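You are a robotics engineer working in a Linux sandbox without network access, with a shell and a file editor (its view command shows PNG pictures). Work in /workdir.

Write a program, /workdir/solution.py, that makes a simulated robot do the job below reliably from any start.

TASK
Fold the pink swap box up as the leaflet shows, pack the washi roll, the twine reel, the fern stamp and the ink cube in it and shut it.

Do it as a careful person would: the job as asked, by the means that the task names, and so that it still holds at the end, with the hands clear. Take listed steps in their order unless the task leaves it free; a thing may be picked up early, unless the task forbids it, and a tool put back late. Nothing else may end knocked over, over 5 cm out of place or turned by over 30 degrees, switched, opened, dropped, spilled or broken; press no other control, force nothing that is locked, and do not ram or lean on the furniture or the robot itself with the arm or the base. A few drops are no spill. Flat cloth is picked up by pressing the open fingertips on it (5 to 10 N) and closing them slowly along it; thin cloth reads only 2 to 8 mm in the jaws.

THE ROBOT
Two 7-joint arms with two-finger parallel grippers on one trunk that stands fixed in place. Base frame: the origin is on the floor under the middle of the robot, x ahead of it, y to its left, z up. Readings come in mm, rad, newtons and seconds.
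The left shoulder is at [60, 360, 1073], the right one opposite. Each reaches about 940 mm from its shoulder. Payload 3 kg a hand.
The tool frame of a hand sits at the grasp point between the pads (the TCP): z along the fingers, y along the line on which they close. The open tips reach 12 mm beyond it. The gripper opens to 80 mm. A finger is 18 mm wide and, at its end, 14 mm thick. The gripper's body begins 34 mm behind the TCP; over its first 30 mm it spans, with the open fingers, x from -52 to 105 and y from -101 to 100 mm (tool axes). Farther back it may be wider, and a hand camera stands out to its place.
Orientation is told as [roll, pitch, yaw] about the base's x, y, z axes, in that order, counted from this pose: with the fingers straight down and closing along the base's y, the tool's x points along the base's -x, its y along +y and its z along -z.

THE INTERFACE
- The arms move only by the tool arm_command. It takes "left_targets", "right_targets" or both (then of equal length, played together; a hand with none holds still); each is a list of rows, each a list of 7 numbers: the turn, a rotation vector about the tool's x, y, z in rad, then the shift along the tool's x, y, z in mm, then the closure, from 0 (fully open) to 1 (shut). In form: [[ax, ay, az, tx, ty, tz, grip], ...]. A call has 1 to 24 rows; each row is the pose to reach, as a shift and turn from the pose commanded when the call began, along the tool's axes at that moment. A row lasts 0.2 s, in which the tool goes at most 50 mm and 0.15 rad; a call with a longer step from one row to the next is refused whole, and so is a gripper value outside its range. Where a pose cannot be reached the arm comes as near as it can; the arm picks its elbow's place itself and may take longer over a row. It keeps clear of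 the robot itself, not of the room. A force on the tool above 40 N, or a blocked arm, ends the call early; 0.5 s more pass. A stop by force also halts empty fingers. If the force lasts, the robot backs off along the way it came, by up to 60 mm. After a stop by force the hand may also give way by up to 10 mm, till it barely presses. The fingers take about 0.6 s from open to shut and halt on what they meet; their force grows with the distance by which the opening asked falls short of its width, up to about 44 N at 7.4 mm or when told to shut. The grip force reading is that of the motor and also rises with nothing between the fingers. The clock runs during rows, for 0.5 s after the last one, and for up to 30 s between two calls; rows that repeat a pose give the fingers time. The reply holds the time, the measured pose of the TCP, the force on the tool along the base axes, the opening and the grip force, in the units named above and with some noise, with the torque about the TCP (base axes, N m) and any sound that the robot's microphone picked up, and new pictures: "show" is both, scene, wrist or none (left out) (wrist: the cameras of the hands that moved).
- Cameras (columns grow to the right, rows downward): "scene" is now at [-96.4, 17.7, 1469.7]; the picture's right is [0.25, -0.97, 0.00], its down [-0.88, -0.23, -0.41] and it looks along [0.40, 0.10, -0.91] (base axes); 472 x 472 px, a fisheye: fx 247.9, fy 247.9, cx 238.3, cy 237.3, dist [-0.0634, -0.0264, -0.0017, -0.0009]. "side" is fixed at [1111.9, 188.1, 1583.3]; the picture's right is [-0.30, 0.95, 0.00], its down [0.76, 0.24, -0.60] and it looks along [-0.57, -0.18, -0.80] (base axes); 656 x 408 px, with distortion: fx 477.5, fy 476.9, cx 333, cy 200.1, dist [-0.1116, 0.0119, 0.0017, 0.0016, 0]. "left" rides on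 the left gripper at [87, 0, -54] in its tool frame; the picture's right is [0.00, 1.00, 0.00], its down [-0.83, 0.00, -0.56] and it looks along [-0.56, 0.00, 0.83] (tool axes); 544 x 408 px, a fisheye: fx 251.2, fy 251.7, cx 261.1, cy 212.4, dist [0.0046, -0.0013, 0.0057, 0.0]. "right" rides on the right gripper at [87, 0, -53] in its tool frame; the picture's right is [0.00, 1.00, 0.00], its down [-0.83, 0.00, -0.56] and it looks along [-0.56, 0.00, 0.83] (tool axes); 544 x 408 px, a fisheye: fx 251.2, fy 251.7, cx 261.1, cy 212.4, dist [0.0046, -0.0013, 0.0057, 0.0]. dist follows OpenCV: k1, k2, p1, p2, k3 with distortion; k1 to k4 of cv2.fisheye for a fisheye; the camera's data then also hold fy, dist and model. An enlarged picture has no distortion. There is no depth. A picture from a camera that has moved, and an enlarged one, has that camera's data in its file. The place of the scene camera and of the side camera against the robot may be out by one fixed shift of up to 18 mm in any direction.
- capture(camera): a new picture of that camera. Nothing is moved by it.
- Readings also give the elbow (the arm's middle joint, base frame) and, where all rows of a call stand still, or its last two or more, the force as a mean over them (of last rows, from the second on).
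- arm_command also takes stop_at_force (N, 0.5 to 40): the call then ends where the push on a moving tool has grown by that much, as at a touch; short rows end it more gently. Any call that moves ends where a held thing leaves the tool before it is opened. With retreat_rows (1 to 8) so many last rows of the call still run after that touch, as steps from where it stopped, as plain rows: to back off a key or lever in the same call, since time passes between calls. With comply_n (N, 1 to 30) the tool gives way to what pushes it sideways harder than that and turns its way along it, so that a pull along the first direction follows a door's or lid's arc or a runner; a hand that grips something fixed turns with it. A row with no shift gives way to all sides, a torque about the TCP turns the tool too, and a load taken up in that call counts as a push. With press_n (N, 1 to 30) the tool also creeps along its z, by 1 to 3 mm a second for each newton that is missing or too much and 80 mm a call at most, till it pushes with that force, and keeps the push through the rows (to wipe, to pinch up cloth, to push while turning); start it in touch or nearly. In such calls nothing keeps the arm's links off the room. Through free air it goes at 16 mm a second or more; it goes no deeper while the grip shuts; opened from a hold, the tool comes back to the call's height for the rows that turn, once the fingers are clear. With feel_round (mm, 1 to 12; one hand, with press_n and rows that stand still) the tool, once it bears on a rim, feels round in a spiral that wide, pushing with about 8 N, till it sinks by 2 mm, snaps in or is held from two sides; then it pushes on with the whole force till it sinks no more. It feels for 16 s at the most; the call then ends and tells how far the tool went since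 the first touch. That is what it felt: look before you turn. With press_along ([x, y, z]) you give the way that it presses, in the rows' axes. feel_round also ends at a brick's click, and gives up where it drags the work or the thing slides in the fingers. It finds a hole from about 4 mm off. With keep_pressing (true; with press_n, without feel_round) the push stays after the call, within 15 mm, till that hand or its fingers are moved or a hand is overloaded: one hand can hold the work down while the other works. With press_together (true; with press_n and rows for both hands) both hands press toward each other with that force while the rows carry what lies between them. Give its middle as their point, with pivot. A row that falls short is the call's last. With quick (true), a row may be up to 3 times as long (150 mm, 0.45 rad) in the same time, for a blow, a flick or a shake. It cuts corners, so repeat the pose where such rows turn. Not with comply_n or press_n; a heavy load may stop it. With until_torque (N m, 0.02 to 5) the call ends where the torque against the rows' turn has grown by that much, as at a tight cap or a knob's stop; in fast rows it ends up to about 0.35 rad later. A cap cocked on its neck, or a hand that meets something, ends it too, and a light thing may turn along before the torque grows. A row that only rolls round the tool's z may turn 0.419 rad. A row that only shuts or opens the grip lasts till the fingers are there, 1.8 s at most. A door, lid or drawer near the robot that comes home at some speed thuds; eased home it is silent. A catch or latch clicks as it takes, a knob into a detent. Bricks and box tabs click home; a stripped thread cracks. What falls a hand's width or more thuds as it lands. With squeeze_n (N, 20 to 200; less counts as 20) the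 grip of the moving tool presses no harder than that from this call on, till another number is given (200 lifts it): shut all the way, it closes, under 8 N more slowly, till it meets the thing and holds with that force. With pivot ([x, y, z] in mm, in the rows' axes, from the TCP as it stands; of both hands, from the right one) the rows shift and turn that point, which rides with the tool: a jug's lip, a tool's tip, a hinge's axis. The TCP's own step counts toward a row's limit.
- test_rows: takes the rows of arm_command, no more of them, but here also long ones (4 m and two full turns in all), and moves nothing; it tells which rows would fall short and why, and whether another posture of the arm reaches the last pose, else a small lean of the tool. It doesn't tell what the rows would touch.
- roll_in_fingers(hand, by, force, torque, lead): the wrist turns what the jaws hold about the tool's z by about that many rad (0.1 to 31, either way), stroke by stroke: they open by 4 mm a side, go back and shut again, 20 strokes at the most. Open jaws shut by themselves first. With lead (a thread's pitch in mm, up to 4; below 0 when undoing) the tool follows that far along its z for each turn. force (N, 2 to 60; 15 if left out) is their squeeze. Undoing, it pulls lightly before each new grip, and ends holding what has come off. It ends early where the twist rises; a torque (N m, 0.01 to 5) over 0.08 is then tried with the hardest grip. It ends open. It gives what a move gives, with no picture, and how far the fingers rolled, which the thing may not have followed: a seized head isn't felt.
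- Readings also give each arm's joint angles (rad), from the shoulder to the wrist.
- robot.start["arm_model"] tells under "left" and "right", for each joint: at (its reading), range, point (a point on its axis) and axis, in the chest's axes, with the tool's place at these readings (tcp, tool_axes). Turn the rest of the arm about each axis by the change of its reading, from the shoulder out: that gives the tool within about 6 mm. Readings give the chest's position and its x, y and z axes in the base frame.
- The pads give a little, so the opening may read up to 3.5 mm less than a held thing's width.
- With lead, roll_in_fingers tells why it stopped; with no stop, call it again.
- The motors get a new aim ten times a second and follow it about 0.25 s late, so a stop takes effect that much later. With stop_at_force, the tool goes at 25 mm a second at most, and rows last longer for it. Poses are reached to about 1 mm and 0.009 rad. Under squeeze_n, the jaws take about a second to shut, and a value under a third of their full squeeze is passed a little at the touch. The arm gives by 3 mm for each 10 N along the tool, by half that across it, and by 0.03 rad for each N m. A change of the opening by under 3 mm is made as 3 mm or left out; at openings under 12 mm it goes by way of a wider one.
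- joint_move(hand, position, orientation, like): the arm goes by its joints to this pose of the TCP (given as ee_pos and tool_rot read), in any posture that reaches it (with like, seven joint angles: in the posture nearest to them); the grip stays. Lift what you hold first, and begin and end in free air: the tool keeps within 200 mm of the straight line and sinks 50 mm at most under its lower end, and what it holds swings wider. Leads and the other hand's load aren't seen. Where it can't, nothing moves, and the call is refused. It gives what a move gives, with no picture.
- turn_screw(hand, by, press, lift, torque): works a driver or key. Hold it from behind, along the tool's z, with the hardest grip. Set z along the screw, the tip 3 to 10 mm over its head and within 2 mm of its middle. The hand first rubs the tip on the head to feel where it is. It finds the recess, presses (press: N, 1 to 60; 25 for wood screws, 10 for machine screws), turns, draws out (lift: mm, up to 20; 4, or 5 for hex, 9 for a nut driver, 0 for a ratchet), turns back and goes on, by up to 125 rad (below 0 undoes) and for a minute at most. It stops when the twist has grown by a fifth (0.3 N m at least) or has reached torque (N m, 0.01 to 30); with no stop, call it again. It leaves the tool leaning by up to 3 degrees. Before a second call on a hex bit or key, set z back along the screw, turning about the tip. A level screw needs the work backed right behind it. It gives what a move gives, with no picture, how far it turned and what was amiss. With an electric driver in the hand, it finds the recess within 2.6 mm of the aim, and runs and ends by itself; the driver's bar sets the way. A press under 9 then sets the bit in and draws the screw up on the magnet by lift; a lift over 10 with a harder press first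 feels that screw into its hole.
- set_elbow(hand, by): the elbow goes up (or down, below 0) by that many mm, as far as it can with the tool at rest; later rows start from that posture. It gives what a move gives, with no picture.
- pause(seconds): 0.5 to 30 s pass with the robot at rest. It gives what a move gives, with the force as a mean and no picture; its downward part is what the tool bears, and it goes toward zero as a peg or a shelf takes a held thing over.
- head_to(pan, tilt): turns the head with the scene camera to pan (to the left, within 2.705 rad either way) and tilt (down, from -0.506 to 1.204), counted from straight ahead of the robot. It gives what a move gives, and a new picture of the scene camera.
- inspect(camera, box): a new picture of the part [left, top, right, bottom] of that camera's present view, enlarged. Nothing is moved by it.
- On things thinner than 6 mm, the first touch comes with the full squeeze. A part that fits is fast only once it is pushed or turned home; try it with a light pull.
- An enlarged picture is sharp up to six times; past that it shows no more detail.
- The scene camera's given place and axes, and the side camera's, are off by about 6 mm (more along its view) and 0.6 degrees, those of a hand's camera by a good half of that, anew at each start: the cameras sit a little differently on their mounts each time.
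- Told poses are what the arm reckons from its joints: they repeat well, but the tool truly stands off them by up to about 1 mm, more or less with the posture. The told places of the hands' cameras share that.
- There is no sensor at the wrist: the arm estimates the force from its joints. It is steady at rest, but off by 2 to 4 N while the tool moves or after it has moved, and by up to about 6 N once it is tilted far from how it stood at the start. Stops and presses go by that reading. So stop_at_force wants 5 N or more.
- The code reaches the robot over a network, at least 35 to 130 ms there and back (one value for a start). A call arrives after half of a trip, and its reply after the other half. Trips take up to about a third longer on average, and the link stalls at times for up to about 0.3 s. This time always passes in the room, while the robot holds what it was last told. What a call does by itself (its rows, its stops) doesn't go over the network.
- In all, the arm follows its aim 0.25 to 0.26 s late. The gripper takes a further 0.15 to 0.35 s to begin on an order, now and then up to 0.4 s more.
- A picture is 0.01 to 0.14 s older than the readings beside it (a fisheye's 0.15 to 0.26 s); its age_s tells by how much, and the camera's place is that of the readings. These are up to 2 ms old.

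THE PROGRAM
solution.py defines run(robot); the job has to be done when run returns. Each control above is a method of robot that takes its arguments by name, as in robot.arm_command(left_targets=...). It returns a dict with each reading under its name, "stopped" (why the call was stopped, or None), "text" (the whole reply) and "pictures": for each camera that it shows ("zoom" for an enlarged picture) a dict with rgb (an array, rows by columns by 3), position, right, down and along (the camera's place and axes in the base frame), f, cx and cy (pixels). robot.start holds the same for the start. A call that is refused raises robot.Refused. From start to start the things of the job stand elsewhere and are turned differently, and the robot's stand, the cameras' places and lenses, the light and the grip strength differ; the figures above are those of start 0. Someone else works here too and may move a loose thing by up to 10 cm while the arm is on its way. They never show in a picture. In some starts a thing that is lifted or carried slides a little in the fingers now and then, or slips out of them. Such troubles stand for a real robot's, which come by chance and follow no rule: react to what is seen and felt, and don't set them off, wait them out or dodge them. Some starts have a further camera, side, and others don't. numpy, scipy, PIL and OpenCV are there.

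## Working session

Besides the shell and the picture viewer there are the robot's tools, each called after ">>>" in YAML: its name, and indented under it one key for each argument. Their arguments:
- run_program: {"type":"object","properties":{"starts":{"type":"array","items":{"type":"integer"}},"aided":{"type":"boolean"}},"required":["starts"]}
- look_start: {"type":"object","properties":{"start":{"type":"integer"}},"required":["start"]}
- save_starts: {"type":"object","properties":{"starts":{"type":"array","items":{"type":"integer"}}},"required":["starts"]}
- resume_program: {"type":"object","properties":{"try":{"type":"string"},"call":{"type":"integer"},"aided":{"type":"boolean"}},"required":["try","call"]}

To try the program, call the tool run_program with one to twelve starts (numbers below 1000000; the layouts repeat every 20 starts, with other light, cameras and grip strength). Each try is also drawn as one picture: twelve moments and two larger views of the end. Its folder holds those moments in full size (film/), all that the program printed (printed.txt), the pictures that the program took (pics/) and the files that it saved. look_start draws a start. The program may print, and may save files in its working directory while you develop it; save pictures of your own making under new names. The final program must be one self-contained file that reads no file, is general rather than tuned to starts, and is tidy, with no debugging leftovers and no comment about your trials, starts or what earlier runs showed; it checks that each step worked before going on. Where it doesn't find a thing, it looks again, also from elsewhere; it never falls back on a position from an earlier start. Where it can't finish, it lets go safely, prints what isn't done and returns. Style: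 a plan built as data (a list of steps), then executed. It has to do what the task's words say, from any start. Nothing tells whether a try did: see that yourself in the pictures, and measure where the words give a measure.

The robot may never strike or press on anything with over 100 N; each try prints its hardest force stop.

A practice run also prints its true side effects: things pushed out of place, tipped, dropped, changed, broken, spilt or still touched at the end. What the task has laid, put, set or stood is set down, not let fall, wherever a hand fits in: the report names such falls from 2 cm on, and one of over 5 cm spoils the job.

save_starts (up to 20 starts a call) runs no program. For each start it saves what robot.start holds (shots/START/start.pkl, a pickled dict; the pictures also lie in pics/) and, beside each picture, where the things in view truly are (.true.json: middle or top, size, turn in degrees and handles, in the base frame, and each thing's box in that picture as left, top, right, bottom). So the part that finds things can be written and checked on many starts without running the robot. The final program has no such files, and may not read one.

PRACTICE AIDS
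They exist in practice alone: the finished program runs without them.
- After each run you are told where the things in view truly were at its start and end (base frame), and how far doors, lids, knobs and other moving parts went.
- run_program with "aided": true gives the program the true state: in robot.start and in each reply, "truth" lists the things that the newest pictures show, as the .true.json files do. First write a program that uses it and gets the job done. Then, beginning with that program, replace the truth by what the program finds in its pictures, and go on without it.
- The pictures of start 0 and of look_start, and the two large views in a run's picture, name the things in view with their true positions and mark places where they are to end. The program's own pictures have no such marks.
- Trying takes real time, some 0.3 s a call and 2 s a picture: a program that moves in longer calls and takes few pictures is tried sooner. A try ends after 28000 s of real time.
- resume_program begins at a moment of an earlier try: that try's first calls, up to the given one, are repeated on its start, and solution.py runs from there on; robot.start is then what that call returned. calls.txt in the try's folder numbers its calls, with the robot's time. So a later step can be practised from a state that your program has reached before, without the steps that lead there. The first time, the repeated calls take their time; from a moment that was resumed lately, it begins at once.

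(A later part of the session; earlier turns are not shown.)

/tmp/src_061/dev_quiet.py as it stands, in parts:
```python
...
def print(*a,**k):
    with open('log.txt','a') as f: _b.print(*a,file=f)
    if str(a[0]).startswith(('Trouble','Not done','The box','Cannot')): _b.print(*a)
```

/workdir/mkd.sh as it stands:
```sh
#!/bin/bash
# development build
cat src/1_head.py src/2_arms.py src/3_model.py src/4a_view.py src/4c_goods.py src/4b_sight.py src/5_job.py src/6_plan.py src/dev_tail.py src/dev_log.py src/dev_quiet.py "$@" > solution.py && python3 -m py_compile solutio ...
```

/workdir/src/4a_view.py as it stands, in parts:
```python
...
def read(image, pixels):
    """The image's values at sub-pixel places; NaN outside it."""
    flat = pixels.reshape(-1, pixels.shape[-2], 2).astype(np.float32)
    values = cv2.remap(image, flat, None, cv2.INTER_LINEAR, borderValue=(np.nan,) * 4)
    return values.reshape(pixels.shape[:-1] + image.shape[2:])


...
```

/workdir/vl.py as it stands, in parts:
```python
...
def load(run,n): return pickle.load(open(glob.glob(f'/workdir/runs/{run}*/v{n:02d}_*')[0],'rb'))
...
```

```bash
cd /workdir; cat src/dev_tail.py src/dev_log.py src/dev_quiet.py; cat arm.py; cat t2.py; cat fake.py
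```

```text
# ---- development logging
np.set_printoptions(precision=1,suppress=True,linewidth=200)
_move=Arms.move; _carry=carry_out; CUR=[None]; TRACE=[]
def move(self,paths,*a,**k):
    import traceback
    fr=[f for f in traceback.extract_stack()[:-1] if f.name not in('go','move','fly','jaws','bear','rise','press')][-1]
    try: return _move(self,paths,*a,**k)
    finally:
        r=self.reply; J=CUR[0]; line=f"{r['t']:.1f} {fr.name}:{fr.lineno}"
        for h in paths:
            m=self.measured(h); pl=J.sight.place if J.sight.place is not None else np.zeros(3); Q=turn(z=pl[2]).T
            line+=f" {h[0]} {Q@(m.tip-vec(pl[0],pl[1],J.sight.table))} F{Q@self.force(h)} w{r[h+'_width']}"
        ex=[l for l in r['text'].split('\n') if 'out of reach' in l or l.startswith('heard')]
        if r['stopped']: ex.append(r['stopped'][:70])
        if any('out of reach' in l or 'its limit' in l for l in ex): print('   !!',fr.name,fr.lineno,ex,np.round(r['left_joint angles'],2).tolist(),np.round(r['right_joint angles'],2).tolist())
        TRACE.append(line+' '+' '.join(ex)); open('trace.txt','w').write('\n'.join(TRACE))
Arms.move=move
_init=Job.__init__
def init(self,robot): _init(self,robot); CUR[0]=self
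Job.__init__=init
def carry_out(job,step):
    if not step.is_done(job): print(f"{job.arms.reply['t']:.0f} {step.name}"); TRACE.append('== '+step.name)
    return _carry(job,step)

# ---- development: compare sight with the truth
import pickle,time as _time
TN={'pink swap box '+k:v for k,v in {'right side':'far side','left side':'near side','right back ear':'far back ear','left back ear':'near back ear','right front ear':'far front ear','left front ear':'near front ear','front wall':'front wall','wall top':'wall top','inner wall':'inner wall','back wall':'back wall','lid':'lid','lid flap':'tuck','right lid wing':'far wing','left lid wing':'near wing'}.items()}
def things(r):
    t=r.get('truth') or []
    return {x['name']:x for x in (t['things'] if isinstance(t,dict) else t)}
def true_place(F):
    M={'back wall':(0,79),'front wall':(0,-79),'left side':(-74,0.5),'right side':(74,0.5)}
    b=F['pink swap box']; A=[(0,0)];B=[b['centre'][:2]]
    for k,v in M.items():
        if 'pink swap box '+k in F: A.append(v);B.append(F['pink swap box '+k]['pivot'][:2])
    A=np.array(A,float);B=np.array(B,float); a=A-A.mean(0); c=B-B.mean(0)
    yaw=np.degrees(np.arctan2((a[:,0]*c[:,1]-a[:,1]*c[:,0]).sum(),(a*c).sum())) if len(A)>1 else b['yaw']
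    yaw=np.clip(yaw,b['yaw']-.5,b['yaw']+.5)
    return vec(*(B.mean(0)-turn(z=yaw)[:2,:2]@A.mean(0)),yaw)
class Spy:
    def __init__(s,r): s.r=r; s.F={}
    def __getattr__(s,k):
        f=getattr(s.r,k)
        if k not in('capture','inspect'): return f
        def g(**a):
            x=f(**a); s.F.update(things(x)); return x
        return g
OVERRIDE=False; LOG=dict(n=0,views=[])
_vinit=View.__init__
def vinit(self,picture,camera,mount,blinds=()):
    _vinit(self,picture,camera,mount,blinds); self.args=(dict(picture),camera,np.array(mount),[np.array(b) for b in blinds]); LOG['views'].append(self.args)
View.__init__=vinit
def dump(s,tag,**k):
    LOG['n']+=1; pickle.dump(dict(views=LOG['views'],truth=s.robot.F,table=s.table,place=s.place,angles=s.angles,mounts=s.mounts,**k),open(f"v{LOG['n']:02d}_{tag}.pkl",'wb')); LOG['views']=[]; s.robot.F={}
_sinit=Sight.__init__
def sinit(self,robot,arms): _sinit(self,Spy(robot),arms)
Sight.__init__=sinit
_cal=Sight.calibrate
def cal(s,views,table_is_felt=False):
    F=s.robot.F; p0=s.place.copy()
    try: _cal(s,views,table_is_felt)
    finally:
        if 'pink swap box' in F: print('   calib from',p0-true_place(F),'err',s.place-true_place(F),'z %.1f'%s.table,*s.mounts.values())
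        if not table_is_felt: dump(s,'calib',p0=p0); s.robot.F=F
Sight.calibrate=cal
_fb=Sight.find_box; FIT=[0]; _tb=track_box
def track_box(*a):
    r=_tb(*a); FIT[0]=r[1]; return r
def fb(s,loose,expected):
    s.robot.F={}; LOG['views']=[]; before=np.r_[s.place,list(s.angles.values())]; t=_time.process_time(); ok=_fb(s,loose,expected); s.fit=FIT[0]; F=s.robot.F; t=_time.process_time()-t
    T={TN[k]:v['now'] for k,v in F.items() if k in TN}; tp=true_place(F) if 'pink swap box' in F else None
    print(f'   v{LOG["n"]+1}',s.place,'' if tp is None else s.place-tp,f'fit {s.fit:.2f} {t:.0f}s',' '.join(f'{k.replace(" ","_")}={v:.0f}'+(f'({T[k]:.0f})' if k in T else '') for k,v in s.angles.items() if k in loose or abs(v-T.get(k,v))>8))
    dump(s,'box',before=before,loose=loose,expected=expected,tp=tp,T=T)
    if OVERRIDE:
        bad=[k for k in T if abs(T[k]-s.angles[k])>9 and k not in('wall top','inner wall')]
        if tp is not None and np.any(abs(tp-s.place)>(5,5,2.5)): bad.append('place')
        if bad:
            print('   OVERRIDE',bad); s.angles.update(T)
            if tp is not None: s.shift_box(tp)
    return ok
Sight.find_box=fb
_fi=find_item
def find_item(view,item,*a):
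    sc,sp=_fi(view,item,*a); t=CUR[0].sight.robot.F.get(item.name)
    LOG.setdefault('line',[]).append(f'{item.name[0]} {sc:.2f}'+(f' {sp.foot[:2]-t["centre"][:2]}'+(f' {wrap(sp.yaw-t["yaw"],0,item.period):.0f}' if item.period else '')+(f' tilt {t["tilt"]}' if t.get('tilt') else '') if t else ' -'))
    return sc,sp
_fg=Sight.find_goods
def fg(s,view,items,middle,half,**k):
    r=_fg(s,view,items,middle,half,**k); print(f'   v{LOG["n"]+1} goods',half,*LOG.pop('line',[])); dump(s,'goods',middle=middle,half=half); return r
Sight.find_goods=fg
_ft=PLAN[1].act
def ft(job):
    s=job.sight; print('   edge',s.edge_at(150).round(1),s.edge_yaw); _ft(job); print('   tray_end %.0f'%s.tray_end)
object.__setattr__(PLAN[1],'act',ft)
import builtins as _b
def print(*a,**k):
    with open('log.txt','a') as f: _b.print(*a,file=f)
    if str(a[0]).startswith(('Trouble','Not done','The box','Cannot')): _b.print(*a)
import pickle,numpy as np
from lib1 import *
AM=pickle.load(open('/workdir/shots/0/start.pkl','rb'))['arm_model']
C=V(0,0,1073.1)
import os; SW=dict(zip(('left','right'),map(float,os.environ.get('SW','4,-3').split(','))))
def fk(h,q):
    m=AM[h]; R=np.eye(3); t=np.zeros(3); P=[];A=[]
    for i in range(7):
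        p=V(*m['point'][i]); a=V(*m['axis'][i]); a/=np.linalg.norm(a)
        P.append(R@p+t+C); A.append(R@a)
        Q=Rot.from_rotvec(a*(q[i]-m['at'][i])).as_matrix()
        t=t+R@(p-Q@p); R=R@Q
    return V(*P),V(*A),R@V(*m['tcp'])+t+C,R@V(*m['tool_axes']).T
def ik(h,p,R,q,it=30,qn=None,k=0.0):
    q=V(*q); rg=V(*AM[h]['range'])
    for _ in range(it):
        P,A,x,Rx=fk(h,q); e=np.r_[(p-x)/300,Rot.from_matrix(R@Rx.T).as_rotvec()]
        J=np.r_[np.cross(A,x-P).T/300,A.T]; Ji=J.T@np.linalg.inv(J@J.T+1e-4*np.eye(6))
        d=Ji@e
        if qn is not None: d+=k*(np.eye(7)-Ji@J)@(qn-q)
        q=np.clip(q+d*min(1,0.3/(abs(d).max()+1e-9)),rg[:,0],rg[:,1])
        if qn is None and abs(e).max()<1e-4: break
    P,A,x,Rx=fk(h,q)
    return q,np.linalg.norm(p-x)+300*Rot.from_matrix(R@Rx.T).magnitude()
def hand_spheres(w=0):
    S=[]
    for y in np.linspace(-86,86,13):
        S+=[(0,y,-50,15,'body'),(0,y,-72,19,'body'),(0,y,-98,20,'body')]
    for s in(-1,1): S+=[(0,s*(w/2+6.7),5,8,'finger'),(0,s*(w/2+12),-10,9,'finger'),(0,s*(w/2+16),-25,10,'finger')]
    S+=[(-40,y,z,13,'lbox') for y in(-6,6) for z in(-54,-74)]+[(93,0,-66,23,'cam'),(60,0,-82,8,'cam')]
    S+=[(0,0,z,45,'wrist') for z in(-150,-175,-200,-225,-250)]+[(0,60,-135,28,'knob'),(0,-60,-125,12,'knob')]
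    return S
def spheres(h,q,w=0):
    P,A,x,R=fk(h,q); S=[(*(x+R@V(*s[:3])),s[3],s[4]) for s in hand_spheres(w)]
    W=P[5]; E=P[3]; j7=x-207*R[:,2]
    S+=[(*(W+A[5]*d),50,'j6') for d in(-45,-20,0,20,45)]+[(*(W+(j7-W)*.5),48,'l6')]
    back=A[4]*np.sign(A[4]@(E-W))
    S+=[(*(W+back*d+A[5]*s*o),r,'fore') for d,o,r in((50,55,35),(100,50,32),(150,45,32),(200,25,40),(250,0,58),(300,0,58)) for s in(-1,1)]
    S+=[(*(E+A[3]*d),60,'elbow') for d in(-50,0,50)]
    S+=[(*(P[1]+A[1]*d),60,'shoulder') for d in(-70,-35,0,35,70)]+[(*(P[1]+(P[2]-P[1])*t),60,'upper') for t in(.25,.5,.75,1)]+[(*(P[1]-V(0,0,d)),65,'base') for d in(60,120,180,240)]
    return S
def gap(qL,qR,wL=0,wR=0):
    a=spheres('left',qL,wL); b=spheres('right',qR,wR)
    X=V(*[s[:4] for s in a]);Y=V(*[s[:4] for s in b])
    d=np.linalg.norm(X[:,None,:3]-Y[None,:,:3],axis=2)-X[:,None,3]-Y[None,:,3]
    i,j=np.unravel_index(d.argmin(),d.shape); return round(d[i,j]),a[i][4],b[j][4]
def swivel(P):
    S=P[1];W=P[5];E=P[3]; u=(W-S)/np.linalg.norm(W-S); e=(E-S)-((E-S)@u)*u; z=V(0,0,1)-u[2]*u; z/=np.linalg.norm(z); y=np.cross(z,u)
    return np.arctan2(e@y,e@z),u,e
def ik7(h,p,R,q,sw=0.):
    q=V(*q); rg=V(*AM[h]['range'])
    for _ in range(40):
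        P,A,x,Rx=fk(h,q); e=np.r_[(p-x)/300,Rot.from_matrix(R@Rx.T).as_rotvec()]
        J=np.r_[np.cross(A,x-P).T/300,A.T]; Ji=J.T@np.linalg.inv(J@J.T+1e-5*np.eye(6)); d=Ji@e
        n=np.linalg.svd(J)[2][-1]; s0=swivel(P)[0]; ds=(swivel(fk(h,q+1e-3*n)[0])[0]-s0)/1e-3
        es=sw-s0; d+=n*np.clip(es*ds/(ds*ds+1e-3),-.2,.2)
        q=q+d*min(1,0.3/(abs(d).max()+1e-9))
        if abs(e).max()<1e-4 and abs(es)<2e-3: break
    P,A,x,Rx=fk(h,q)
    return q,np.linalg.norm(p-x)+300*Rot.from_matrix(R@Rx.T).magnitude(),np.minimum(q-rg[:,0],rg[:,1]-q).min()
def iks(h,p,R,q):
    best=None
    for sw in (4 if h=='left' else -3,12,-12,24,-24):
        r=ik7(h,p,R,q,sw*D)
        if best is None or r[2]>best[2]+.03: best=r
        if best[2]>0.03: break
    return best[:2]
def iks(h,p,R,q):
    q=V(*q); rg=V(*AM[h]['range']); sw=SW[h]*D
    def cost(q):
        m=np.minimum(q-rg[:,0],rg[:,1]-q)
        return (swivel(fk(h,q)[0])[0]-sw)**2+0.01*q[4]**2+30*(np.maximum(0,0.08-m)**2).sum()
    for it in range(14):
        P,A,x,Rx=fk(h,q); e=np.r_[(p-x)/300,Rot.from_matrix(R@Rx.T).as_rotvec()]
        J=np.r_[np.cross(A,x-P).T/300,A.T]; d=J.T@np.linalg.solve(J@J.T+1e-3*np.eye(6),e)
        if it<4:
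            n=np.linalg.svd(J)[2][-1]; g=(cost(q+1e-3*n)-cost(q-1e-3*n))/2e-3; d-=n*np.clip(g*.6,-.03,.03)
        elif abs(e).max()<3e-4: break
        q=np.clip(q+d*min(1,0.1/(abs(d).max()+1e-9)),rg[:,0],rg[:,1])
    P,A,x,Rx=fk(h,q)
    return q,np.linalg.norm(p-x)+300*Rot.from_matrix(R@Rx.T).magnitude()
# kinematic check of the whole plan on a layout
import sys,numpy as np,traceback
import fake as F
from lay import truth
src=''.join(open('src/'+f).read() for f in('1_head.py','2_arms.py','3_model.py','4a_view.py','4c_goods.py','4b_sight.py','5_job.py','6_plan.py'))
G={}; exec(compile(src,'steps_all','exec'),G); globals().update({k:v for k,v in G.items() if k[0]!='_'})
class R(F.Fake):
    class Refused(Exception): pass
    def joint_move(s,hand,like,**k):
        s.q[hand]=F.iks(hand,*s.cmd[hand],like)[0]; return s.reply()
    def arm_command(s,left_targets=None,right_targets=None,**kw):
        T={h:t for h,t in(('left',left_targets),('right',right_targets)) if t}; c0=dict(s.cmd); worst=(999,); err=(0,); lim=(9,); leaf=(999,); reach=(0,)
        for i in range(len(next(iter(T.values())))):
            moved=False
            for h in T:
                r=T[h][i]; p,Rm=c0[h]; new=(p+Rm@F.V(*r[3:6]),Rm@F.Rot.from_rotvec(r[:3]).as_matrix()); s.w[h]=80*(1-r[6])
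                d=np.linalg.norm(new[0]-s.cmd[h][0]); a=F.Rot.from_matrix(s.cmd[h][1].T@new[1]).magnitude()
                assert d<50 and a<0.15,(d,a)
                if d<1e-6 and a<1e-6: continue
                s.cmd[h]=new; s.acc[h]+=d+300*a
                if s.acc[h]<25 and i<len(T[h])-1: continue
                s.acc[h]=0; moved=True
                pp,RR=s.cmd[h]; dv=RR.T@(F.V(60,360 if h=='left' else -360,1073)-(pp-207*RR[:,2])); rc=np.hypot(np.hypot(*dv[:2])-88,dv[2]); reach=max(reach,(round(rc),h))
                if rc>694: pp=pp-(rc-694)*(pp-F.V(60,360 if h=='left' else -360,pp[2]))/np.linalg.norm((pp-F.V(60,360 if h=='left' else -360,pp[2])))
                q0=s.q[h]; s.q[h],e=F.iks(h,pp,RR,s.q[h])
                if e>20: s.q[h]=F.ik(h,pp,RR,F.V(*F.AM[h]['at']),60)[0]
                err=max(err,(round(e),h)); rg=F.V(*F.AM[h]['range']); m=np.minimum(s.q[h]-rg[:,0],rg[:,1]-s.q[h]); lim=min(lim,(round(float(m.min()),2),h,int(m.argmin())+1))
                for x in F.spheres(h,s.q[h],s.w[h]):
                    z=np.clip(x[2]-760,0,246); z=np.clip(z+.43*(x[0]-(s.edge+285+z*.57)),0,246); leaf=min(leaf,(round(np.hypot(s.edge+285+z*.57-x[0],x[2]-760-z)-x[3]),h,x[4]))
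            if moved: worst=min(worst,F.gap(s.q['left'],s.q['right'],s.w['left'],s.w['right']))
            s.t+=.2
        s.t+=.5
        bad=[f'reach {reach}']*(reach[0]>690)+[f'gap {worst}']*(worst[0]<(GAP if not set(worst[1:])<={'body','cam','finger','lbox'} else 22))+[f'err {err}']*(err[0]>2)+[f'lim {lim}']*(lim[0]<0.04)+[f'leaf {leaf}']*(leaf[0]<25)
        if bad:
            fr=[f for f in traceback.extract_stack() if 'steps' in f.filename and f.name not in('go','move','fly','jaws','bear','rise','press')][-1]
            m=f"   {s.step}|{fr.name}:{fr.lineno} {'/'.join(T)} "+' '.join(bad)
            key=(s.step,fr.name,fr.lineno)
            if key!=s.lastm: print(m.replace("'","")[:150]); s.lastm=key
        r=s.reply()
        if kw.get('squeeze_n',200)<200: r['right_width']=s.fakew
        return r
import os; GAP=int(os.environ.get('GAP',20))
EDGES={2:480,5:358,10:558,14:458,15:508,19:498}
for k in map(int,sys.argv[1].split(',')):
    T=truth(k); edge=T['box leaflet']['centre'][0]-357 if 'box leaflet' in T else EDGES[k]; b=T['pink swap box']; edge-=7
    c=np.mean([T[i.name]['centre'] for i in ITEMS],0); y=T['washi roll']['yaw']
    r=R(); r.acc={'left':0,'right':0}; r.edge=edge; r.step='survey'; r.lastm=''; job=Job(r); s=job.sight
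    s.table=760.; s.edge_yaw=0; s.edge_point=vec(edge,0); s.tray_end=c[1]+85*(abs(cos(y))+abs(sin(y))); s.place=vec(*b['centre'][:2],b['yaw'])
    for n in('spot_blank','view','calibrate','find_box','check_box_stayed'): setattr(s,n,lambda *a,**k:True)
    s.spots={i.name:Spot(vec(*T[i.name]['centre'][:2],763.5),T[i.name]['yaw']) for i in ITEMS}
    s.find_goods=lambda v,items,*a,**k:{i.name for i in items}
    G['find_edge']=lambda *a:(vec(edge,0),0)
    print('LAYOUT',k,'edge',edge,'stations',[job.station(n)[:2].round().tolist() for n in STATIONS])
    only=sys.argv[2:] 
    if not only or 'survey' in only: survey(job); s.table=760.; search_for(job,ITEMS); job.stand_back()
    for st in [x for p in PLAN for x in ((p.needs,p) if p.needs else (p,))]:
        r.step=st.name[:22]; r.fakew=st.arguments[0].width if st.act is pack else 9.4
        if st.is_done(job): continue
        go=not only or any(o in st.name for o in only)
        if go:
            if only: job.stand_back()
            try: st.act(job,*st.arguments)
            except Trouble as t:
                if 'slid off' not in str(t): print('   trouble',st.name,t)
        if st.act is drag_blank and go and not st.is_done(job): job.stand_back(); st.act(job,*st.arguments)
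        if st.act in(drag_blank,move_box): s.shift_box(job.station(*st.arguments))
        if st.act is pack: s.spots[st.arguments[0].name]=Spot(job.pose((*st.arguments[0].slot,3),attitude(0)).tip,0)
        s.angles.update({n:g[1] for n,g in st.goal.items()})
        if 'back ears in' in st.name: s.angles['far side']=70
        if 'raise the front' in st.name: s.angles['front wall']=50; s.angles['wall top']=45
        if st.act is raise_back_wall: s.angles.update({'back wall':7,'lid':6})
        if go: job.stand_back()
    print('   time',round(r.t))
from arm import *
import traceback
class Fake:
    """kinematic stand-in: reports clearances between the arms and to joint limits"""
    def __init__(s,box=(550,170),q=None,verbose=False):
        s.q=q or {h:V(*AM[h]['at']) for h in AM}; s.cmd={h:fk(h,s.q[h])[2:] for h in AM}; s.w={h:80. for h in AM}; s.t=0; s.box=box; s.verbose=verbose
        s.start=s.reply()
    def reply(s,stopped=None):
        r=dict(stopped=stopped,text='t:',t=s.t,pictures={},truth=[dict(name='pink swap box',centre=[*s.box,761],yaw=0,tilt=0)])
        for h in AM:
            p,R=s.cmd[h]; r[h+'_ee_pos']=p; r[h+'_tool_rot']=Rot.from_matrix(R@R0.T).as_euler('xyz'); r[h+'_width']=s.w[h]; r[h+'_contact_force']=[0,0,0]; r[h+'_joint angles']=s.q[h]; r[h+'_grasp_force']=0
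        return r
    def arm_command(s,left_targets=None,right_targets=None,**kw):
        T={h:t for h,t in(('left',left_targets),('right',right_targets)) if t}; c0=dict(s.cmd); worst=(999,); err=0; lim=(9,); stopped=None; low=(999,)
        for i in range(len(next(iter(T.values())))):
            moved=False
            for h in T:
                r=T[h][i]; p,R=c0[h]; new=(p+R@V(*r[3:6]),R@Rot.from_rotvec(r[:3]).as_matrix()); s.w[h]=80*(1-r[6])
                if i and np.allclose(new[0],s.cmd[h][0]) and np.allclose(new[1],s.cmd[h][1]): continue
                moved=True; s.cmd[h]=new
                s.q[h],e=iks(h,*s.cmd[h],s.q[h]); err=max(err,e); rg=V(*AM[h]['range']); m=np.minimum(s.q[h]-rg[:,0],rg[:,1]-s.q[h]); lim=min(lim,(round(float(m.min()),2),h,int(m.argmin())+1))
                for x in spheres(h,s.q[h],s.w[h]):
                    if x[4]!='finger' and x[0]+x[3]>s.box[0]-40: low=min(low,(round(x[2]-x[3]-760),h,x[4]))
                if 'stop_at_force' in kw and (s.cmd[h][0]+12*s.cmd[h][1][:,2])[2]<763.5: stopped='as much as'
            if moved: worst=min(worst,gap(s.q['left'],s.q['right'],s.w['left'],s.w['right']))
            s.t+=.2
            if stopped: break
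        s.t+=.5
        bad=worst[0]<50 or err>2 or lim[0]<0.04 or low[0]<20
        if bad or s.verbose:
            fr=[f for f in traceback.extract_stack() if 'steps' in f.filename or f.filename=='<stdin>'][-1]
            print(f"   {fr.name}:{fr.lineno}",'/'.join(T),'gap',worst,'err',round(err),'lim',lim,'low',low,*(['\n      ',np.round(s.q['left'],2),np.round(s.q['right'],2)] if s.verbose else []))
        return s.reply(stopped)
    def pause(s,seconds): s.t+=seconds; return s.reply()
    def capture(s,camera): return s.reply()
def fakebot(edge,Y=170,**k):
    b=Bot(Fake((edge+40,Y),**k)); b.zoom=lambda *a,**k:None; b.say=lambda *a,**k:None; b.frame(); return b
```

```bash
cd /workdir; ls runs | tail -20; ls runs/065_start131 | head -30; grep -n '!!\|Trouble\|Cannot\|Not done\|could not' runs/065_start131/log.txt runs/065_start129/log.txt | cut -c1-420
```

```text
058_start121
058_start130
058_start133
058_start146
059_start122
059_start134
059_start150
059_start166
060_start125
060_start127
060_start134
060_start166
061_start166
062_start166
063_start166
064_start166
065_start128
065_start129
065_start131
065_start132
calls.txt
film
film.png
log.txt
pics
printed.txt
solution.py
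trace.txt
v01_calib.pkl
v02_goods.pkl
v03_box.pkl
v04_box.pkl
v05_box.pkl
v06_box.pkl
v07_box.pkl
v08_box.pkl
v09_box.pkl
v10_box.pkl
v11_box.pkl
v12_box.pkl
v13_box.pkl
v14_box.pkl
runs/065_start131/log.txt:29:   !! raise_front_wall 1229 ['right hand out of reach, approached as far as the arm can: row 5 (row 5: the arm would meet the other arm; short by 6.0 mm and 0.0 rad)'] [0.95, 0.43, -0.59, 2.49, 1.4, 0.59, -2.48] [0.13, 0.89, 1.0, 1.76, 2.32, -0.58, -3.27]
runs/065_start131/log.txt:30:Trouble in "raise the front wall": a pose is out of reach
runs/065_start131/log.txt:31:   !! let_go 949 ['right hand out of reach, approached as far as the arm can: row 3 (row 3: joint 6, 7 at its end (1 is at the shoulder); short by 21.0 mm and 0.0 rad)'] [0.95, 0.43, -0.59, 2.49, 1.4, 0.59, -2.48] [0.25, 0.7, 0.77, 1.7, 2.81, -0.57, -3.64]
runs/065_start131/log.txt:32:The right hand could not rise: a pose is out of reach
runs/065_start131/log.txt:33:   !! stand_back 925 ['right hand out of reach, approached as far as the arm can: row 1 (row 1: joint 5, 6, 7 at its end (1 is at the shoulder); short by 12.0 mm and 0.017 rad)'] [0.99, -0.13, -0.74, 2.66, 0.55, 0.56, -1.8] [0.24, 0.67, 0.78, 1.72, 2.82, -0.57, -3.63]
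runs/065_start131/log.txt:34:Cannot go on: a pose is out of reach
runs/065_start131/log.txt:35:Not done: raise the front wall; roll the front wall over; press its tabs home; raise the back wall; fold the far wing in; fold the tuck in; fold the near wing in; pack the washi roll; pack the twine reel; pack the fern stamp; pack the ink cube; slide the box into place; press the front wall level again; bring the lid over, wings inside; shut the lid, tuck inside
runs/065_start129/log.txt:16:   !! fold_flap 1157 ['stopped in row 14 (left hand): the force on the tool passed its limit '] [0.18, 0.41, 0.12, 2.36, 0.09, 0.65, -2.87] [0.53, 0.57, 0.56, 2.2, -1.48, 0.7, -0.88]
runs/065_start129/log.txt:17:Trouble in "fold the near side up": stopped in row 14 (left hand): the force on the tool passed its limit at 40 N (the readings are from after the stop); the commanded pose is now the measured one
runs/065_start129/log.txt:18:   !! let_go 949 ['right hand out of reach, approached as far as the arm can: row 3 (row 3: the arm would meet the other arm; short by 8.0 mm and 0.0 rad)'] [0.19, 0.42, 0.12, 2.36, 0.09, 0.65, -2.87] [0.46, 0.4, 0.64, 2.26, -1.29, 0.69, -1.04]
runs/065_start129/log.txt:19:The right hand could not rise: a pose is out of reach
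runs/065_start129/log.txt:33:   !! raise_front_wall 1229 ['right hand out of reach, approached as far as the arm can: row 8 (row 8: the arm would meet the other arm; short by 5.0 mm and 0.0 rad)'] [-0.21, 0.4, 0.52, 2.56, 0.94, 0.21, -2.22] [0.19, 0.92, 0.94, 1.69, 2.38, -0.56, -3.35]
runs/065_start129/log.txt:34:Trouble in "raise the front wall": a pose is out of reach
runs/065_start129/log.txt:35:   !! let_go 949 ['right hand out of reach, approached as far as the arm can: row 3 (row 3: joint 6, 7 at its end (1 is at the shoulder); short by 28.0 mm and 0.017 rad)'] [-0.21, 0.4, 0.52, 2.56, 0.94, 0.21, -2.22] [0.28, 0.74, 0.76, 1.66, 2.79, -0.57, -3.64]
runs/065_start129/log.txt:36:The right hand could not rise: a pose is out of reach
runs/065_start129/log.txt:37:   !! stand_back 925 ['right hand out of reach, approached as far as the arm can: row 1 (row 1: joint 6, 7 at its end (1 is at the shoulder); short by 21.0 mm and 0.0 rad)'] [-0.22, -0.11, 0.48, 2.64, 0.76, 0.64, -1.93] [0.27, 0.72, 0.78, 1.68, 2.79, -0.57, -3.63]
runs/065_start129/log.txt:38:Cannot go on: a pose is out of reach
runs/065_start129/log.txt:39:   !! let_go 949 ['right hand out of reach, approached as far as the arm can: row 1 (row 1: joint 6, 7 at its end (1 is at the shoulder); short by 11.0 mm and 0.017 rad)'] [-0.22, -0.11, 0.48, 2.64, 0.76, 0.64, -1.93] [0.25, 0.69, 0.79, 1.7, 2.79, -0.57, -3.62]
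runs/065_start129/log.txt:40:The right hand could not rise: a pose is out of reach
runs/065_start129/log.txt:41:Not done: raise the front wall; roll the front wall over; press its tabs home; raise the back wall; fold the far wing in; fold the tuck in; fold the near wing in; pack the washi roll; pack the twine reel; pack the fern stamp; pack the ink cube; slide the box into place; press the front wall level again; bring the lid over, wings inside; shut the lid, tuck inside
```

```bash
cd /workdir; cat runs/065_start131/log.txt | cut -c1-260 | head -30; python3 - <<'E'
import pickle
AM=pickle.load(open('/workdir/shots/0/start.pkl','rb'))['arm_model']
for h in AM:
    print(h); 
    for k,v in AM[h].items(): print('  ',k,v)
E
head -5 runs/065_start131/calls.txt | cut -c1-300; grep -c . runs/065_start131/calls.txt; grep -n joint_move runs/065_start131/calls.txt | cut -c1-250
```

```text
0 find the blank and the table
   calib from [15.4 13.6 -0.4] err [-0.2 -2.   0. ] z 760.3 [-3.8 -0.7  0.5  0.3 -0.2  0. ] [ 1.9 -2.7  8.6  0.3 -0.1  0.1] [ 7.8 -0.7  6.3  0.2  0.1 -0. ]
   calib from [-0.2 -2.   0. ] err [-0.2 -2.   0. ] z 760.3 [-3.9 -0.8  0.5  0.3 -0.2  0. ] [ 1.9 -2.8  8.6  0.3 -0.2  0.1] [ 8.1 -0.7  6.3  0.2  0.1 -0. ]
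51 find the goods
   edge 401.4 0.0
   v2 goods 128 w 0.90 [-1.6 -1. ] t 0.87 [-0.6 -0.5] f 0.83 [-0.6 -1.5] -2 i 0.81 [-0.1 -1.5] 0
   tray_end -51
   v3 [554.2 219.9  -7.2] [-0.8 -1.8  0.1] fit 0.96 1s 
61 fold the far side up
61 slide the blank into place
   v4 [475.  166.3  -7.4] [-0.3 -2.   0.1] fit 0.95 1s 
   v5 [452.5 167.7  -5.7] [-0.5 -2.3  0. ] fit 0.94 1s 
   v6 [448.3 170.2  -3.1] [-0.  -1.8  0.2] fit 0.95 1s 
   v7 [445.3 170.5  -1.5] [ 0.3 -2.1 -0. ] fit 0.95 1s 
   v8 [441.  172.6   1.2] [-0.  -2.4 -0.3] fit 0.96 3s far_side=84 far_front_ear=1(0) far_back_ear=1(0)
239 fold the near side up
   v9 [448.5 170.6   4.4] [-0.5 -2.3  0.1] fit 0.97 3s near_side=82 near_front_ear=0(-1) near_back_ear=1
297 fold the front ears in
   v10 [448.8 171.    4.4] [-0.2 -1.9  0. ] fit 0.97 3s far_side=72 near_side=71 far_front_ear=86(86) near_front_ear=86(87)
348 fold the back ears in
348 bring the back ears within reach
   v11 [470.2 170.8   2.7] [ 0.2 -2.2 -0.2] fit 0.96 1s 
   v12 [470.2 170.8   2.8] [-0.2 -2.2  0.2] fit 0.96 3s far_side=72 near_side=72 far_back_ear=90 near_back_ear=91
432 square the sides
   v13 [470.5 171.2   2.6] [-0.2 -1.8  0. ] fit 0.93 2s far_side=84 near_side=83
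466 raise the front wall
466 bring the front over the table's edge
   v14 [445.6 169.4  -0.9] [-0.4 -1.6 -0.2] fit 0.95 1s 
   !! raise_front_wall 1229 ['right hand out of reach, approached as far as the arm can: row 5 (row 5: the arm would meet the other arm; short by 6.0 mm and 0.0 rad)'] [0.95, 0.43, -0.59, 2.49, 1.4, 0.59, -2.48] [0.13, 0.89, 1.0, 1.76, 2.32, -0.58, -3.27]
Trouble in "raise the front wall": a pose is out of reach
left
   at [0.20961, 0.25098, 0.07662, 1.89717, -0.02269, 0.99431, 0.29653]
   range [[-2.86234, 2.86234], [-1.72788, 1.72788], [-2.86234, 2.86234], [0.10472, 3.03687], [-2.86234, 2.86234], [-0.57596, 3.12414], [-3.64774, 2.07694]]
   point [[60.0, 360.0, 0.0], [60.0, 360.0, 0.0], [136.8, 343.7, 306.1], [213.4, 320.9, 285.7], [564.8, 215.6, 145.5], [564.8, 215.6, 145.5], [649.0, 189.9, 38.5]]
   axis [[0.0, 0.0, -1.0], [0.2081, 0.9781, 0.0], [-0.2429, 0.0517, -0.9687], [0.2801, 0.9598, -0.019], [-0.8019, 0.2448, 0.5451], [0.292, 0.9564, -0.0001], [-0.0001, 0.0001, 1.0]]
   slides [False, False, False, False, False, False, False]
   tcp [649.0, 189.8, -61.5]
   tool_axes [[-1.0, -0.0002, -0.0001], [-0.0002, 1.0, -0.0001], [0.0001, -0.0001, -1.0]]
right
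   at [0.08936, -0.39794, 0.07941, 2.56738, 0.0356, 0.97302, 0.1405]
   range [[-2.86234, 2.86234], [-1.72788, 1.72788], [-2.86234, 2.86234], [0.10472, 3.03687], [-2.86234, 2.86234], [-0.57596, 3.12414], [-3.64774, 2.07694]]
   point [[60.0, -360.0, 0.0], [60.0, -360.0, 0.0], [-62.0, -370.9, 291.3], [13.0, -357.6, 323.2], [372.5, -303.3, 174.6], [372.5, -303.3, 174.6], [459.4, -291.0, 67.5]]
   axis [[0.0, 0.0, 1.0], [-0.0892, 0.996, 0.0], [-0.3859, -0.0345, 0.9219], [-0.1617, 0.9864, -0.0307], [0.8174, 0.1164, -0.5642], [-0.1419, 0.9899, -0.0013], [-0.0015, -0.0015, -1.0]]
   slides [False, False, False, False, False, False, False]
   tcp [459.3, -291.2, -32.5]
   tool_axes [[-1.0, -0.0019, 0.0015], [-0.0019, 1.0, -0.0015], [-0.0015, -0.0015, -1.0]]
1 1.2 s head_to
2 3.7 s arm_command
3 3.8 s capture
4 5.0 s arm_command
5 5.3 s capture
298
```

```bash
cd /workdir; grep -n '==' runs/065_start131/trace.txt | tail -8; tail -32 runs/065_start131/trace.txt | cut -c1-200
```

```text
24:== slide the blank into place
109:== fold the near side up
129:== fold the front ears in
150:== fold the back ears in
151:== bring the back ears within reach
188:== square the sides
208:== raise the front wall
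209:== bring the front over the table's edge
472.4 drag_blank:1054 l [ 10.2 149.8 149.9] F[-0.2  0.   0.9] w80.0 
473.8 drag_blank:1054 l [ 10.2 150.3  58. ] F[ 0.1  0.1 -0.1] w80.0 
475.3 drag_blank:1054 l [ 10.4 149.8   9.5] F[ 1.  -0.   0.6] w80.0 
477.1 drag_blank:1054 l [ 10.6 149.9   3.1] F[ 1.  -0.8  1.2] w80.0 stopped in row 6 (left hand): the force on the tool changed by as much
479.1 drag_blank:1054 l [ 10.5 149.8   3. ] F[ 0.1  0.1 11.7] w80.0 
480.3 drag_blank:1054 r [  12.1 -101.9  150.2] F[ 0.6 -1.9  0.9] w59.8 
481.7 drag_blank:1054 r [  12.1 -101.2   58.1] F[-0.2 -1.5  1.6] w59.8 
483.1 drag_blank:1054 r [  12.6 -101.9    9.1] F[-2.  -1.5  2.2] w59.8 
485.0 drag_blank:1054 r [  12.2 -102.2    3.1] F[ 0.1 -1.4  1.2] w59.8 stopped in row 6 (right hand): the force on the tool changed by as muc
487.0 drag_blank:1054 r [  12.4 -102.1    2.9] F[-2.6 -4.1  9.9] w59.6 
489.2 drag_blank:1056 l [-13.9 149.    3.1] F[ 1.4 -1.5  1. ] w80.0 r [ -22.6 -102.4    2.8] F[ 4.  -0.8  7.5] w59.2 
491.2 stand_back:925 l [  7.6 150.4 150. ] F[1.8 0.7 0.5] w80.0 
493.0 stand_back:925 r [   7.9 -102.6  146.1] F[-0.1 -3.2  1.4] w59.8 
496.6 stand_back:927 l [ 38.8 239.6 160.1] F[-0.2 -0.7 -0.4] w80.0 
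497.6 stand_back:927 r [   8.3 -102.4  150.1] F[ 0.  -1.2  1.4] w59.8 
498.8 stand_back:927 r [  -0.4 -179.7  159.4] F[ 0.2 -1.4  2.3] w79.8 
501.5 raise_front_wall:1223 r [ -64.  -192.4  150.4] F[ 0.2 -1.5  1.3] w0.0 
502.9 raise_front_wall:1223 r [ -63.5 -192.2   56. ] F[-0.3 -1.   1. ] w0.0 
504.7 raise_front_wall:1224 l [ 21.1  43.8 149.5] F[0.8 0.6 0.7] w60.1 
505.9 raise_front_wall:1224 l [20.4 43.8 59.7] F[ 1.7 -1.1  0.4] w60.1 
507.4 raise_front_wall:1224 l [20.4 44.2 11.8] F[ 0.  -0.3 -0.2] w60.1 
509.2 raise_front_wall:1224 l [20.6 44.4  6.3] F[-0.5 -0.4  0.2] w60.1 stopped in row 6 (left hand): the force on the tool changed by as much
511.3 raise_front_wall:1224 l [20.7 44.2  5.8] F[-2.  -0.3 16.8] w60.3 
512.5 raise_front_wall:1226 r [ -64.  -189.9  -18.6] F[-0.1 -0.9  1.3] w0.0 
513.5 raise_front_wall:1227 r [ -64.4 -172.8  -18.5] F[-0.3  0.1  1.4] w0.0 
518.5 raise_front_wall:1228 r [-35.7 -86.3  83.1] F[-1.3 -1.1  1.3] w0.0 
520.1 raise_front_wall:1229 r [-35.7 -67.5  81.1] F[-2.7 -2.8  2. ] w0.0 right hand out of reach, approached as far as the arm can: row 5 (row 5: the arm would meet the other arm; short by 6.0 mm and 
522.0 let_go:949 r [-36.6 -67.6 128.7] F[-0.4 -0.9 -0.5] w0.0 right hand out of reach, approached as far as the arm can: row 3 (row 3: joint 6, 7 at its end (1 is at the shoulder); short by 21.0 mm an
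524.0 let_go:949 l [ 20.4  45.7 143.6] F[ 0.4  1.5 -1.3] w60.1 
525.0 stand_back:925 l [ 20.5  45.2 150.2] F[ 0.3  0.7 -1. ] w60.1 
525.8 stand_back:925 r [-38.1 -67.7 138.2] F[-1.9 -2.   1.2] w0.0 right hand out of reach, approached as far as the arm can: row 1 (row 1: joint 5, 6, 7 at its end (1 is at the shoulder); short by 12.
527.0 let_go:949 r [-38.7 -68.1 148.9] F[-0.7 -0.4  1.9] w0.0 
```

```bash
cd /workdir; cat mkr.py; grep -n inspect runs/065_start131/calls.txt | tail -6; python3 - <<'E'
s=open('src/dev_tail.py').read()
s=s.replace("""w{r[h+'_width']}\"""","""w{r[h+'_width']} q{','.join('%.2f'%v for v in r[h+'_joint angles'])}\"""")
open('src/dev_tail.py','w').write(s)
E
grep -n "width" src/dev_tail.py
```

```text
#!/usr/bin/env python3
"""mkr.py RUN vNN 'step words' [watch function names] -> dev build that resumes at a step with the state of that look"""
import sys,glob,pickle,subprocess,re,numpy as np
run,v,step=sys.argv[1:4]; watch=sys.argv[4:]
d=pickle.load(open(glob.glob(f'runs/{run}/{v}_*.pkl')[0],'rb'))
log=open(f'runs/{run}/log.txt').read()
e=re.search(r'edge (\S+) (\S+)',log); t=re.search(r'tray_end (\S+)',log)
spots={}
for f in sorted(glob.glob(f'runs/{run}/v*.pkl')):
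    if f.split('/')[-1][:3]>v: break
    for k,x in pickle.load(open(f,'rb'))['truth'].items():
        if k in('washi roll','twine reel','fern stamp','ink cube'): spots[k]=([*x['centre'][:2],763.5],x['yaw'])
open('/tmp/dev_resume.py','w').write(f'''
WATCH={watch!r}
_m2=Arms.move
def m2(self,paths,*a,**k):
    import traceback
    fr=[f for f in traceback.extract_stack()[:-1] if f.name not in('go','move','fly','jaws','bear','rise','press')][-1]
    try: return _m2(self,paths,*a,**k)
    finally:
        if fr.name in WATCH:
            cam=CAM[0]
            F=things(self.robot.capture(camera=cam)); 
            T={{TN[k]:v['now'] for k,v in F.items() if k in TN}}; tp=true_place(F) if 'pink swap box' in F else None
            TRACE[-1]=TRACE[-1].replace(' m2:',' '+fr.name+':')+'\\n        '+str(None if tp is None else tp-CUR[0].sight.place)+' '+' '.join(f'{{k.replace(" ","_")}}={{v:.0f}}' for k,v in T.items() if k in SHOW)
            open('trace.txt','w').write('\\n'.join(TRACE))
Arms.move=m2
CAM=['scene']; SHOW=('back wall','lid','tuck','far wing','near wing','far side','near side','front wall')
def run(robot):
    job=Job(robot); s=job.sight
    s.table={float(d['table'])}; s.place=vec(*{[float(x) for x in d['place']]}); s.angles={ {k:float(x) for k,x in d['angles'].items()} }
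    s.mounts={{k:vec(*v) for k,v in { {k:[float(y) for y in x] for k,x in d['mounts'].items()} }.items()}}
    s.edge_point=vec({e.group(1)},150); s.edge_yaw={e.group(2)}; s.tray_end={t.group(1)}
    s.spots={{k:Spot(vec(*p),y) for k,(p,y) in {spots!r}.items()}}
    s.window=[0,0,400,400]
    view=View(robot.capture(camera='scene')['pictures']['scene'],'scene',np.zeros(6))
    place=vec(*{[float(x) for x in pickle.load(open(glob.glob(f'runs/{run}/v01_*.pkl')[0],'rb'))['p0']]})
    corners = view.project(np.array([(place[0] + x, y, 750) for x in (-290, 170) for y in (min(place[1], 60) - 200, max(place[1], 200) + 340)]))
    s.window = [int(v) for corner in (corners.min(axis=0), corners.max(axis=0)) for v in np.clip(corner, 0, view.rgb.shape[1::-1])]
    job.arms.clicks=2; job.seated=True
    k=[i for i,st in enumerate(PLAN) if {step!r} in st.name][0]
    for st in PLAN[k:k+STEPS]:
        if not carry_out(job,st): print('Not done',st.name); return
    print('The box part is done')
STEPS=30
''')
subprocess.run(['./mkd.sh','/tmp/dev_resume.py'],check=True)
238:238 432.6 s inspect
241:241 438.8 s inspect
261:261 466.7 s inspect
264:264 473.9 s inspect
281:281 499.1 s inspect
286:286 506.0 s inspect
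3:np.set_printoptions(precision=1,suppress=True,linewidth=200)
13:            line+=f" {h[0]} {Q@(m.tip-vec(pl[0],pl[1],J.sight.table))} F{Q@self.force(h)} w{r[h+'_width']} q{','.join('%.2f'%v for v in r[h+'_joint angles'])}"
```

```bash
cd /workdir; ./mkr.py 065_start131 v14 "raise the front wall"; sed -i 's/^STEPS=30/STEPS=1/' solution.py
```

```text
(no output)
```

>>> resume_program:
  try: "065_start131"
  call: 281
  aided: true

```text
start 131: the program ran to its end; ended at 538 s after 22 calls; force stops 0; side effects: none; picture: runs/066_start131/film.png
truly, at the start (base frame, mm): pink swap box middle [555.0, 222.0, 761.0], turned -7.0 degrees; washi roll middle [569.0, -139.0, 774.0], turned -112.0 degrees; pink swap box inside top [555.0, 223.0, 763.0], turned -7.0 degrees; twine reel middle [538.0, -213.0, 779.0], turned -112.0 degrees; fern stamp middle [495.0, -108.0, 775.0], turned -108.0 degrees; ink cube middle [464.0, -182.0, 774.0], turned -117.0 degrees; box leaflet middle [755.0, 238.0, 883.0], turned -90.0 degrees; pink swap box right side middle [649.0, 210.0, 761.0], turned to 0.0 degrees (shut 90.0, open 0.0); pink swap box right back ear middle [662.0, 309.0, 761.0], turned to 0.0 degrees (shut 90.0, open 0.0); pink swap box back wall middle [567.0, 322.0, 761.0], turned to -0.0 degrees (shut 90.0, open 0.0); pink swap box right front ear middle [636.0, 108.0, 761.0], turned to -0.0 degrees (shut 90.0, open 0.0); pink swap box front wall middle [542.0, 122.0, 761.0], turned to -0.0 degrees (shut 90.0, open 0.0); pink swap box right lid wing middle [665.0, 408.0, 761.0], turned to 0.0 degrees (shut 90.0, open 0.0); pink swap box wall top middle [539.0, 97.0, 761.0], turned to 0.0 degrees (shut 90.0, open 0.0); pink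 swap box left side middle [460.0, 233.0, 761.0], turned to 0.0 degrees (shut 90.0, open 0.0); pink swap box lid middle [579.0, 416.0, 761.0], turned to 0.0 degrees (shut 90.0, open 0.0)
truly, at the end (base frame, mm): pink swap box middle [447.0, 172.0, 762.0], turned -1.0 degrees; washi roll middle [569.0, -139.0, 774.0], turned -112.0 degrees; pink swap box inside top [447.0, 174.0, 763.0], turned -1.0 degrees; twine reel middle [538.0, -213.0, 779.0], turned -112.0 degrees; fern stamp middle [495.0, -108.0, 775.0], turned -108.0 degrees; ink cube middle [464.0, -182.0, 774.0], turned -117.0 degrees; pink swap box inner wall middle [445.0, 66.0, 820.0], turned to 15.6 degrees (shut 90.0, open 0.0); pink swap box wall top middle [445.0, 63.0, 796.0], turned to 38.3 degrees (shut 90.0, open 0.0); pink swap box front wall middle [446.0, 78.0, 777.0], turned to 45.9 degrees (shut 90.0, open 0.0); pink swap box lid middle [451.0, 368.0, 761.0], turned to -0.0 degrees (shut 90.0, open 0.0); pink swap box lid flap middle [453.0, 459.0, 762.0], turned to 0.0 degrees (shut 90.0, open 0.0); pink swap box right lid wing middle [537.0, 370.0, 762.0], turned to 0.2 degrees (shut 90.0, open 0.0); pink swap box left front ear middle [396.0, 96.0, 786.0], turned to 87.3 degrees (shut 90.0, open 0.0); pink swap box right front ear middle [495.0, 94.0, 786.0], turned to 86.3 degrees (shut 90.0, open 0.0); pink swap box left lid wing middle [365.0, 373.0, 762.0], turned to 0.0 degrees (shut 90.0, open 0.0); pink swap box right back ear middle [501.0, 248.0, 785.0], turned to 86.4 degrees (shut 90.0, open 0.0)
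truly, parts that move: pink swap box right side turns from 90 (shut) to 0 (open) degrees: 0 at the start, 0 to 140.2 on the way, 83.8 at the end; pink swap box right back ear turns from 90 (shut) to 0 (open) degrees: 0 at the start, -12.3 to 152.9 on the way, 86.4 at the end; pink swap box back wall turns from 90 (shut) to 0 (open) degrees: -0 at the start, -1.1 to 0.1 on the way, 0 at the end; pink swap box right front ear turns from 90 (shut) to 0 (open) degrees: -0 at the start, -12.3 to 148.3 on the way, 86.3 at the end; pink swap box front wall turns from 90 (shut) to 0 (open) degrees: -0 at the start, -0 to 84.4 on the way, 45.9 at the end; pink swap box right lid wing turns from 90 (shut) to 0 (open) degrees: 0 at the start, 0 to 0.2 on the way, 0.2 at the end; pink swap box wall top turns from 90 (shut) to 0 (open) degrees: 0 at the start, 0 to 69.6 on the way, 38.3 at the end; pink swap box left side turns from 90 (shut) to 0 (open) degrees: 0 at the start, 0 to 138.9 on the way, 83 at the end
The box part is done
```

```bash
cd /workdir; cat runs/066_start131/trace.txt | cut -c1-190; cat runs/066_start131/log.txt; grep -c . runs/066_start131/calls.txt; sed -n 275,310p runs/066_start131/calls.txt | tr '\n' ';'
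```

```text
== raise the front wall
501.0 m2:1761 r [ -63.9 -191.7  150.5] F[ 0.4 -2.3  1.8] w0.0 q0.16,-0.07,0.67,2.63,1.00,0.39,-1.62 
502.4 m2:1761 r [ -64.3 -191.9   55.8] F[-1.7 -1.6  1.3] w0.0 q0.15,0.32,0.72,2.54,1.26,0.09,-1.99 
504.2 m2:1761 l [ 20.2  43.8 149.5] F[ 1.5  0.2 -0.1] w60.1 q0.99,-0.13,-0.73,2.65,0.56,0.56,-1.80 
505.4 m2:1761 l [19.9 44.2 60.4] F[-1.1 -0.5  0.1] w60.1 q1.00,0.23,-0.68,2.57,1.14,0.56,-2.28 
507.0 m2:1761 l [20.3 43.8 12. ] F[ 1.5 -0.1  0.8] w60.1 q0.96,0.41,-0.61,2.50,1.38,0.60,-2.47 
508.8 m2:1761 l [20.7 43.   6.5] F[ 0.9 -1.5  0.6] w60.1 q0.95,0.43,-0.60,2.49,1.41,0.60,-2.49 stopped in row 5 (left hand): the force on the tool changed by as much
510.7 m2:1761 l [21.3 43.5  5.9] F[-1.4 -1.8 18.6] w60.7 q0.95,0.43,-0.59,2.49,1.41,0.60,-2.49 
512.0 m2:1761 r [ -64.  -189.6  -18.7] F[-0.7 -1.1  2.3] w0.0 q0.25,0.60,0.61,2.32,1.84,-0.02,-2.68 
513.0 m2:1761 r [ -63.8 -172.9  -18.4] F[-0.9 -1.7  1.7] w0.0 q0.26,0.63,0.64,2.29,1.79,-0.05,-2.62 
518.0 m2:1761 r [-35.7 -86.9  83.3] F[-0.5 -2.1  2.2] w0.0 q0.59,0.36,0.35,2.33,0.85,0.18,-1.47 
521.0 m2:1761 r [-35.2 -51.3  52.4] F[-2.2  1.8 13.9] w0.0 q0.62,0.50,0.36,2.22,0.81,0.12,-1.44 
529.6 m2:1761 r [ -35.2 -135.7   96.5] F[-2.2 -1.   0.4] w0.0 q0.44,0.26,0.43,2.44,0.93,0.22,-1.60 
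532.2 m2:1761 l [ 21.3  43.1 143.3] F[0.7 1.8 1.7] w60.1 q1.00,-0.10,-0.74,2.65,0.61,0.56,-1.85 
533.4 m2:1761 r [ -35.2 -136.2  150. ] F[-0.5 -1.   1.7] w0.0 q0.46,0.10,0.39,2.47,0.80,0.34,-1.44 
534.4 m2:1761 l [ 21.1  42.7 150. ] F[ 0.3 -0.4  0.6] w60.1 q0.99,-0.13,-0.73,2.65,0.57,0.56,-1.81 
536.2 m2:1761 l [ 34.  240.5 161.4] F[ 0.  -1.2  0.2] w80.0 q0.63,-0.17,-0.76,2.62,-0.20,0.67,-1.55 
537.8 m2:1761 r [   0.3 -180.1  159.9] F[-1.7 -2.5  1.8] w80.0 q0.51,0.12,0.23,2.32,-0.04,0.71,-0.79 
499 raise the front wall
   v1 [447.2 171.5  -1.1] [ 0.2 -0.5 -0.3] fit 0.91 2s front_wall=45(46) wall_top=48(38) inner_wall=3(16)
The box part is done
303
275 493.0 s arm_command;276 496.6 s arm_command;277 497.6 s arm_command;278 498.8 s arm_command;279 498.9 s capture;280 499.0 s capture;281 499.1 s inspect;282 499.3 s capture;283 501.0 s arm_command;284 502.4 s arm_command;285 504.2 s arm_command;286 505.4 s arm_command;287 507.0 s arm_command;288 508.8 s arm_command;289 510.7 s arm_command;290 512.0 s arm_command;291 513.0 s arm_command;292 518.0 s arm_command;293 521.0 s arm_command;294 526.6 s pause;295 529.6 s arm_command;296 532.2 s arm_command;297 533.4 s arm_command;298 534.4 s arm_command;299 536.2 s arm_command;300 537.8 s arm_command;301 537.9 s capture;302 538.0 s capture;303 538.1 s inspect;
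```

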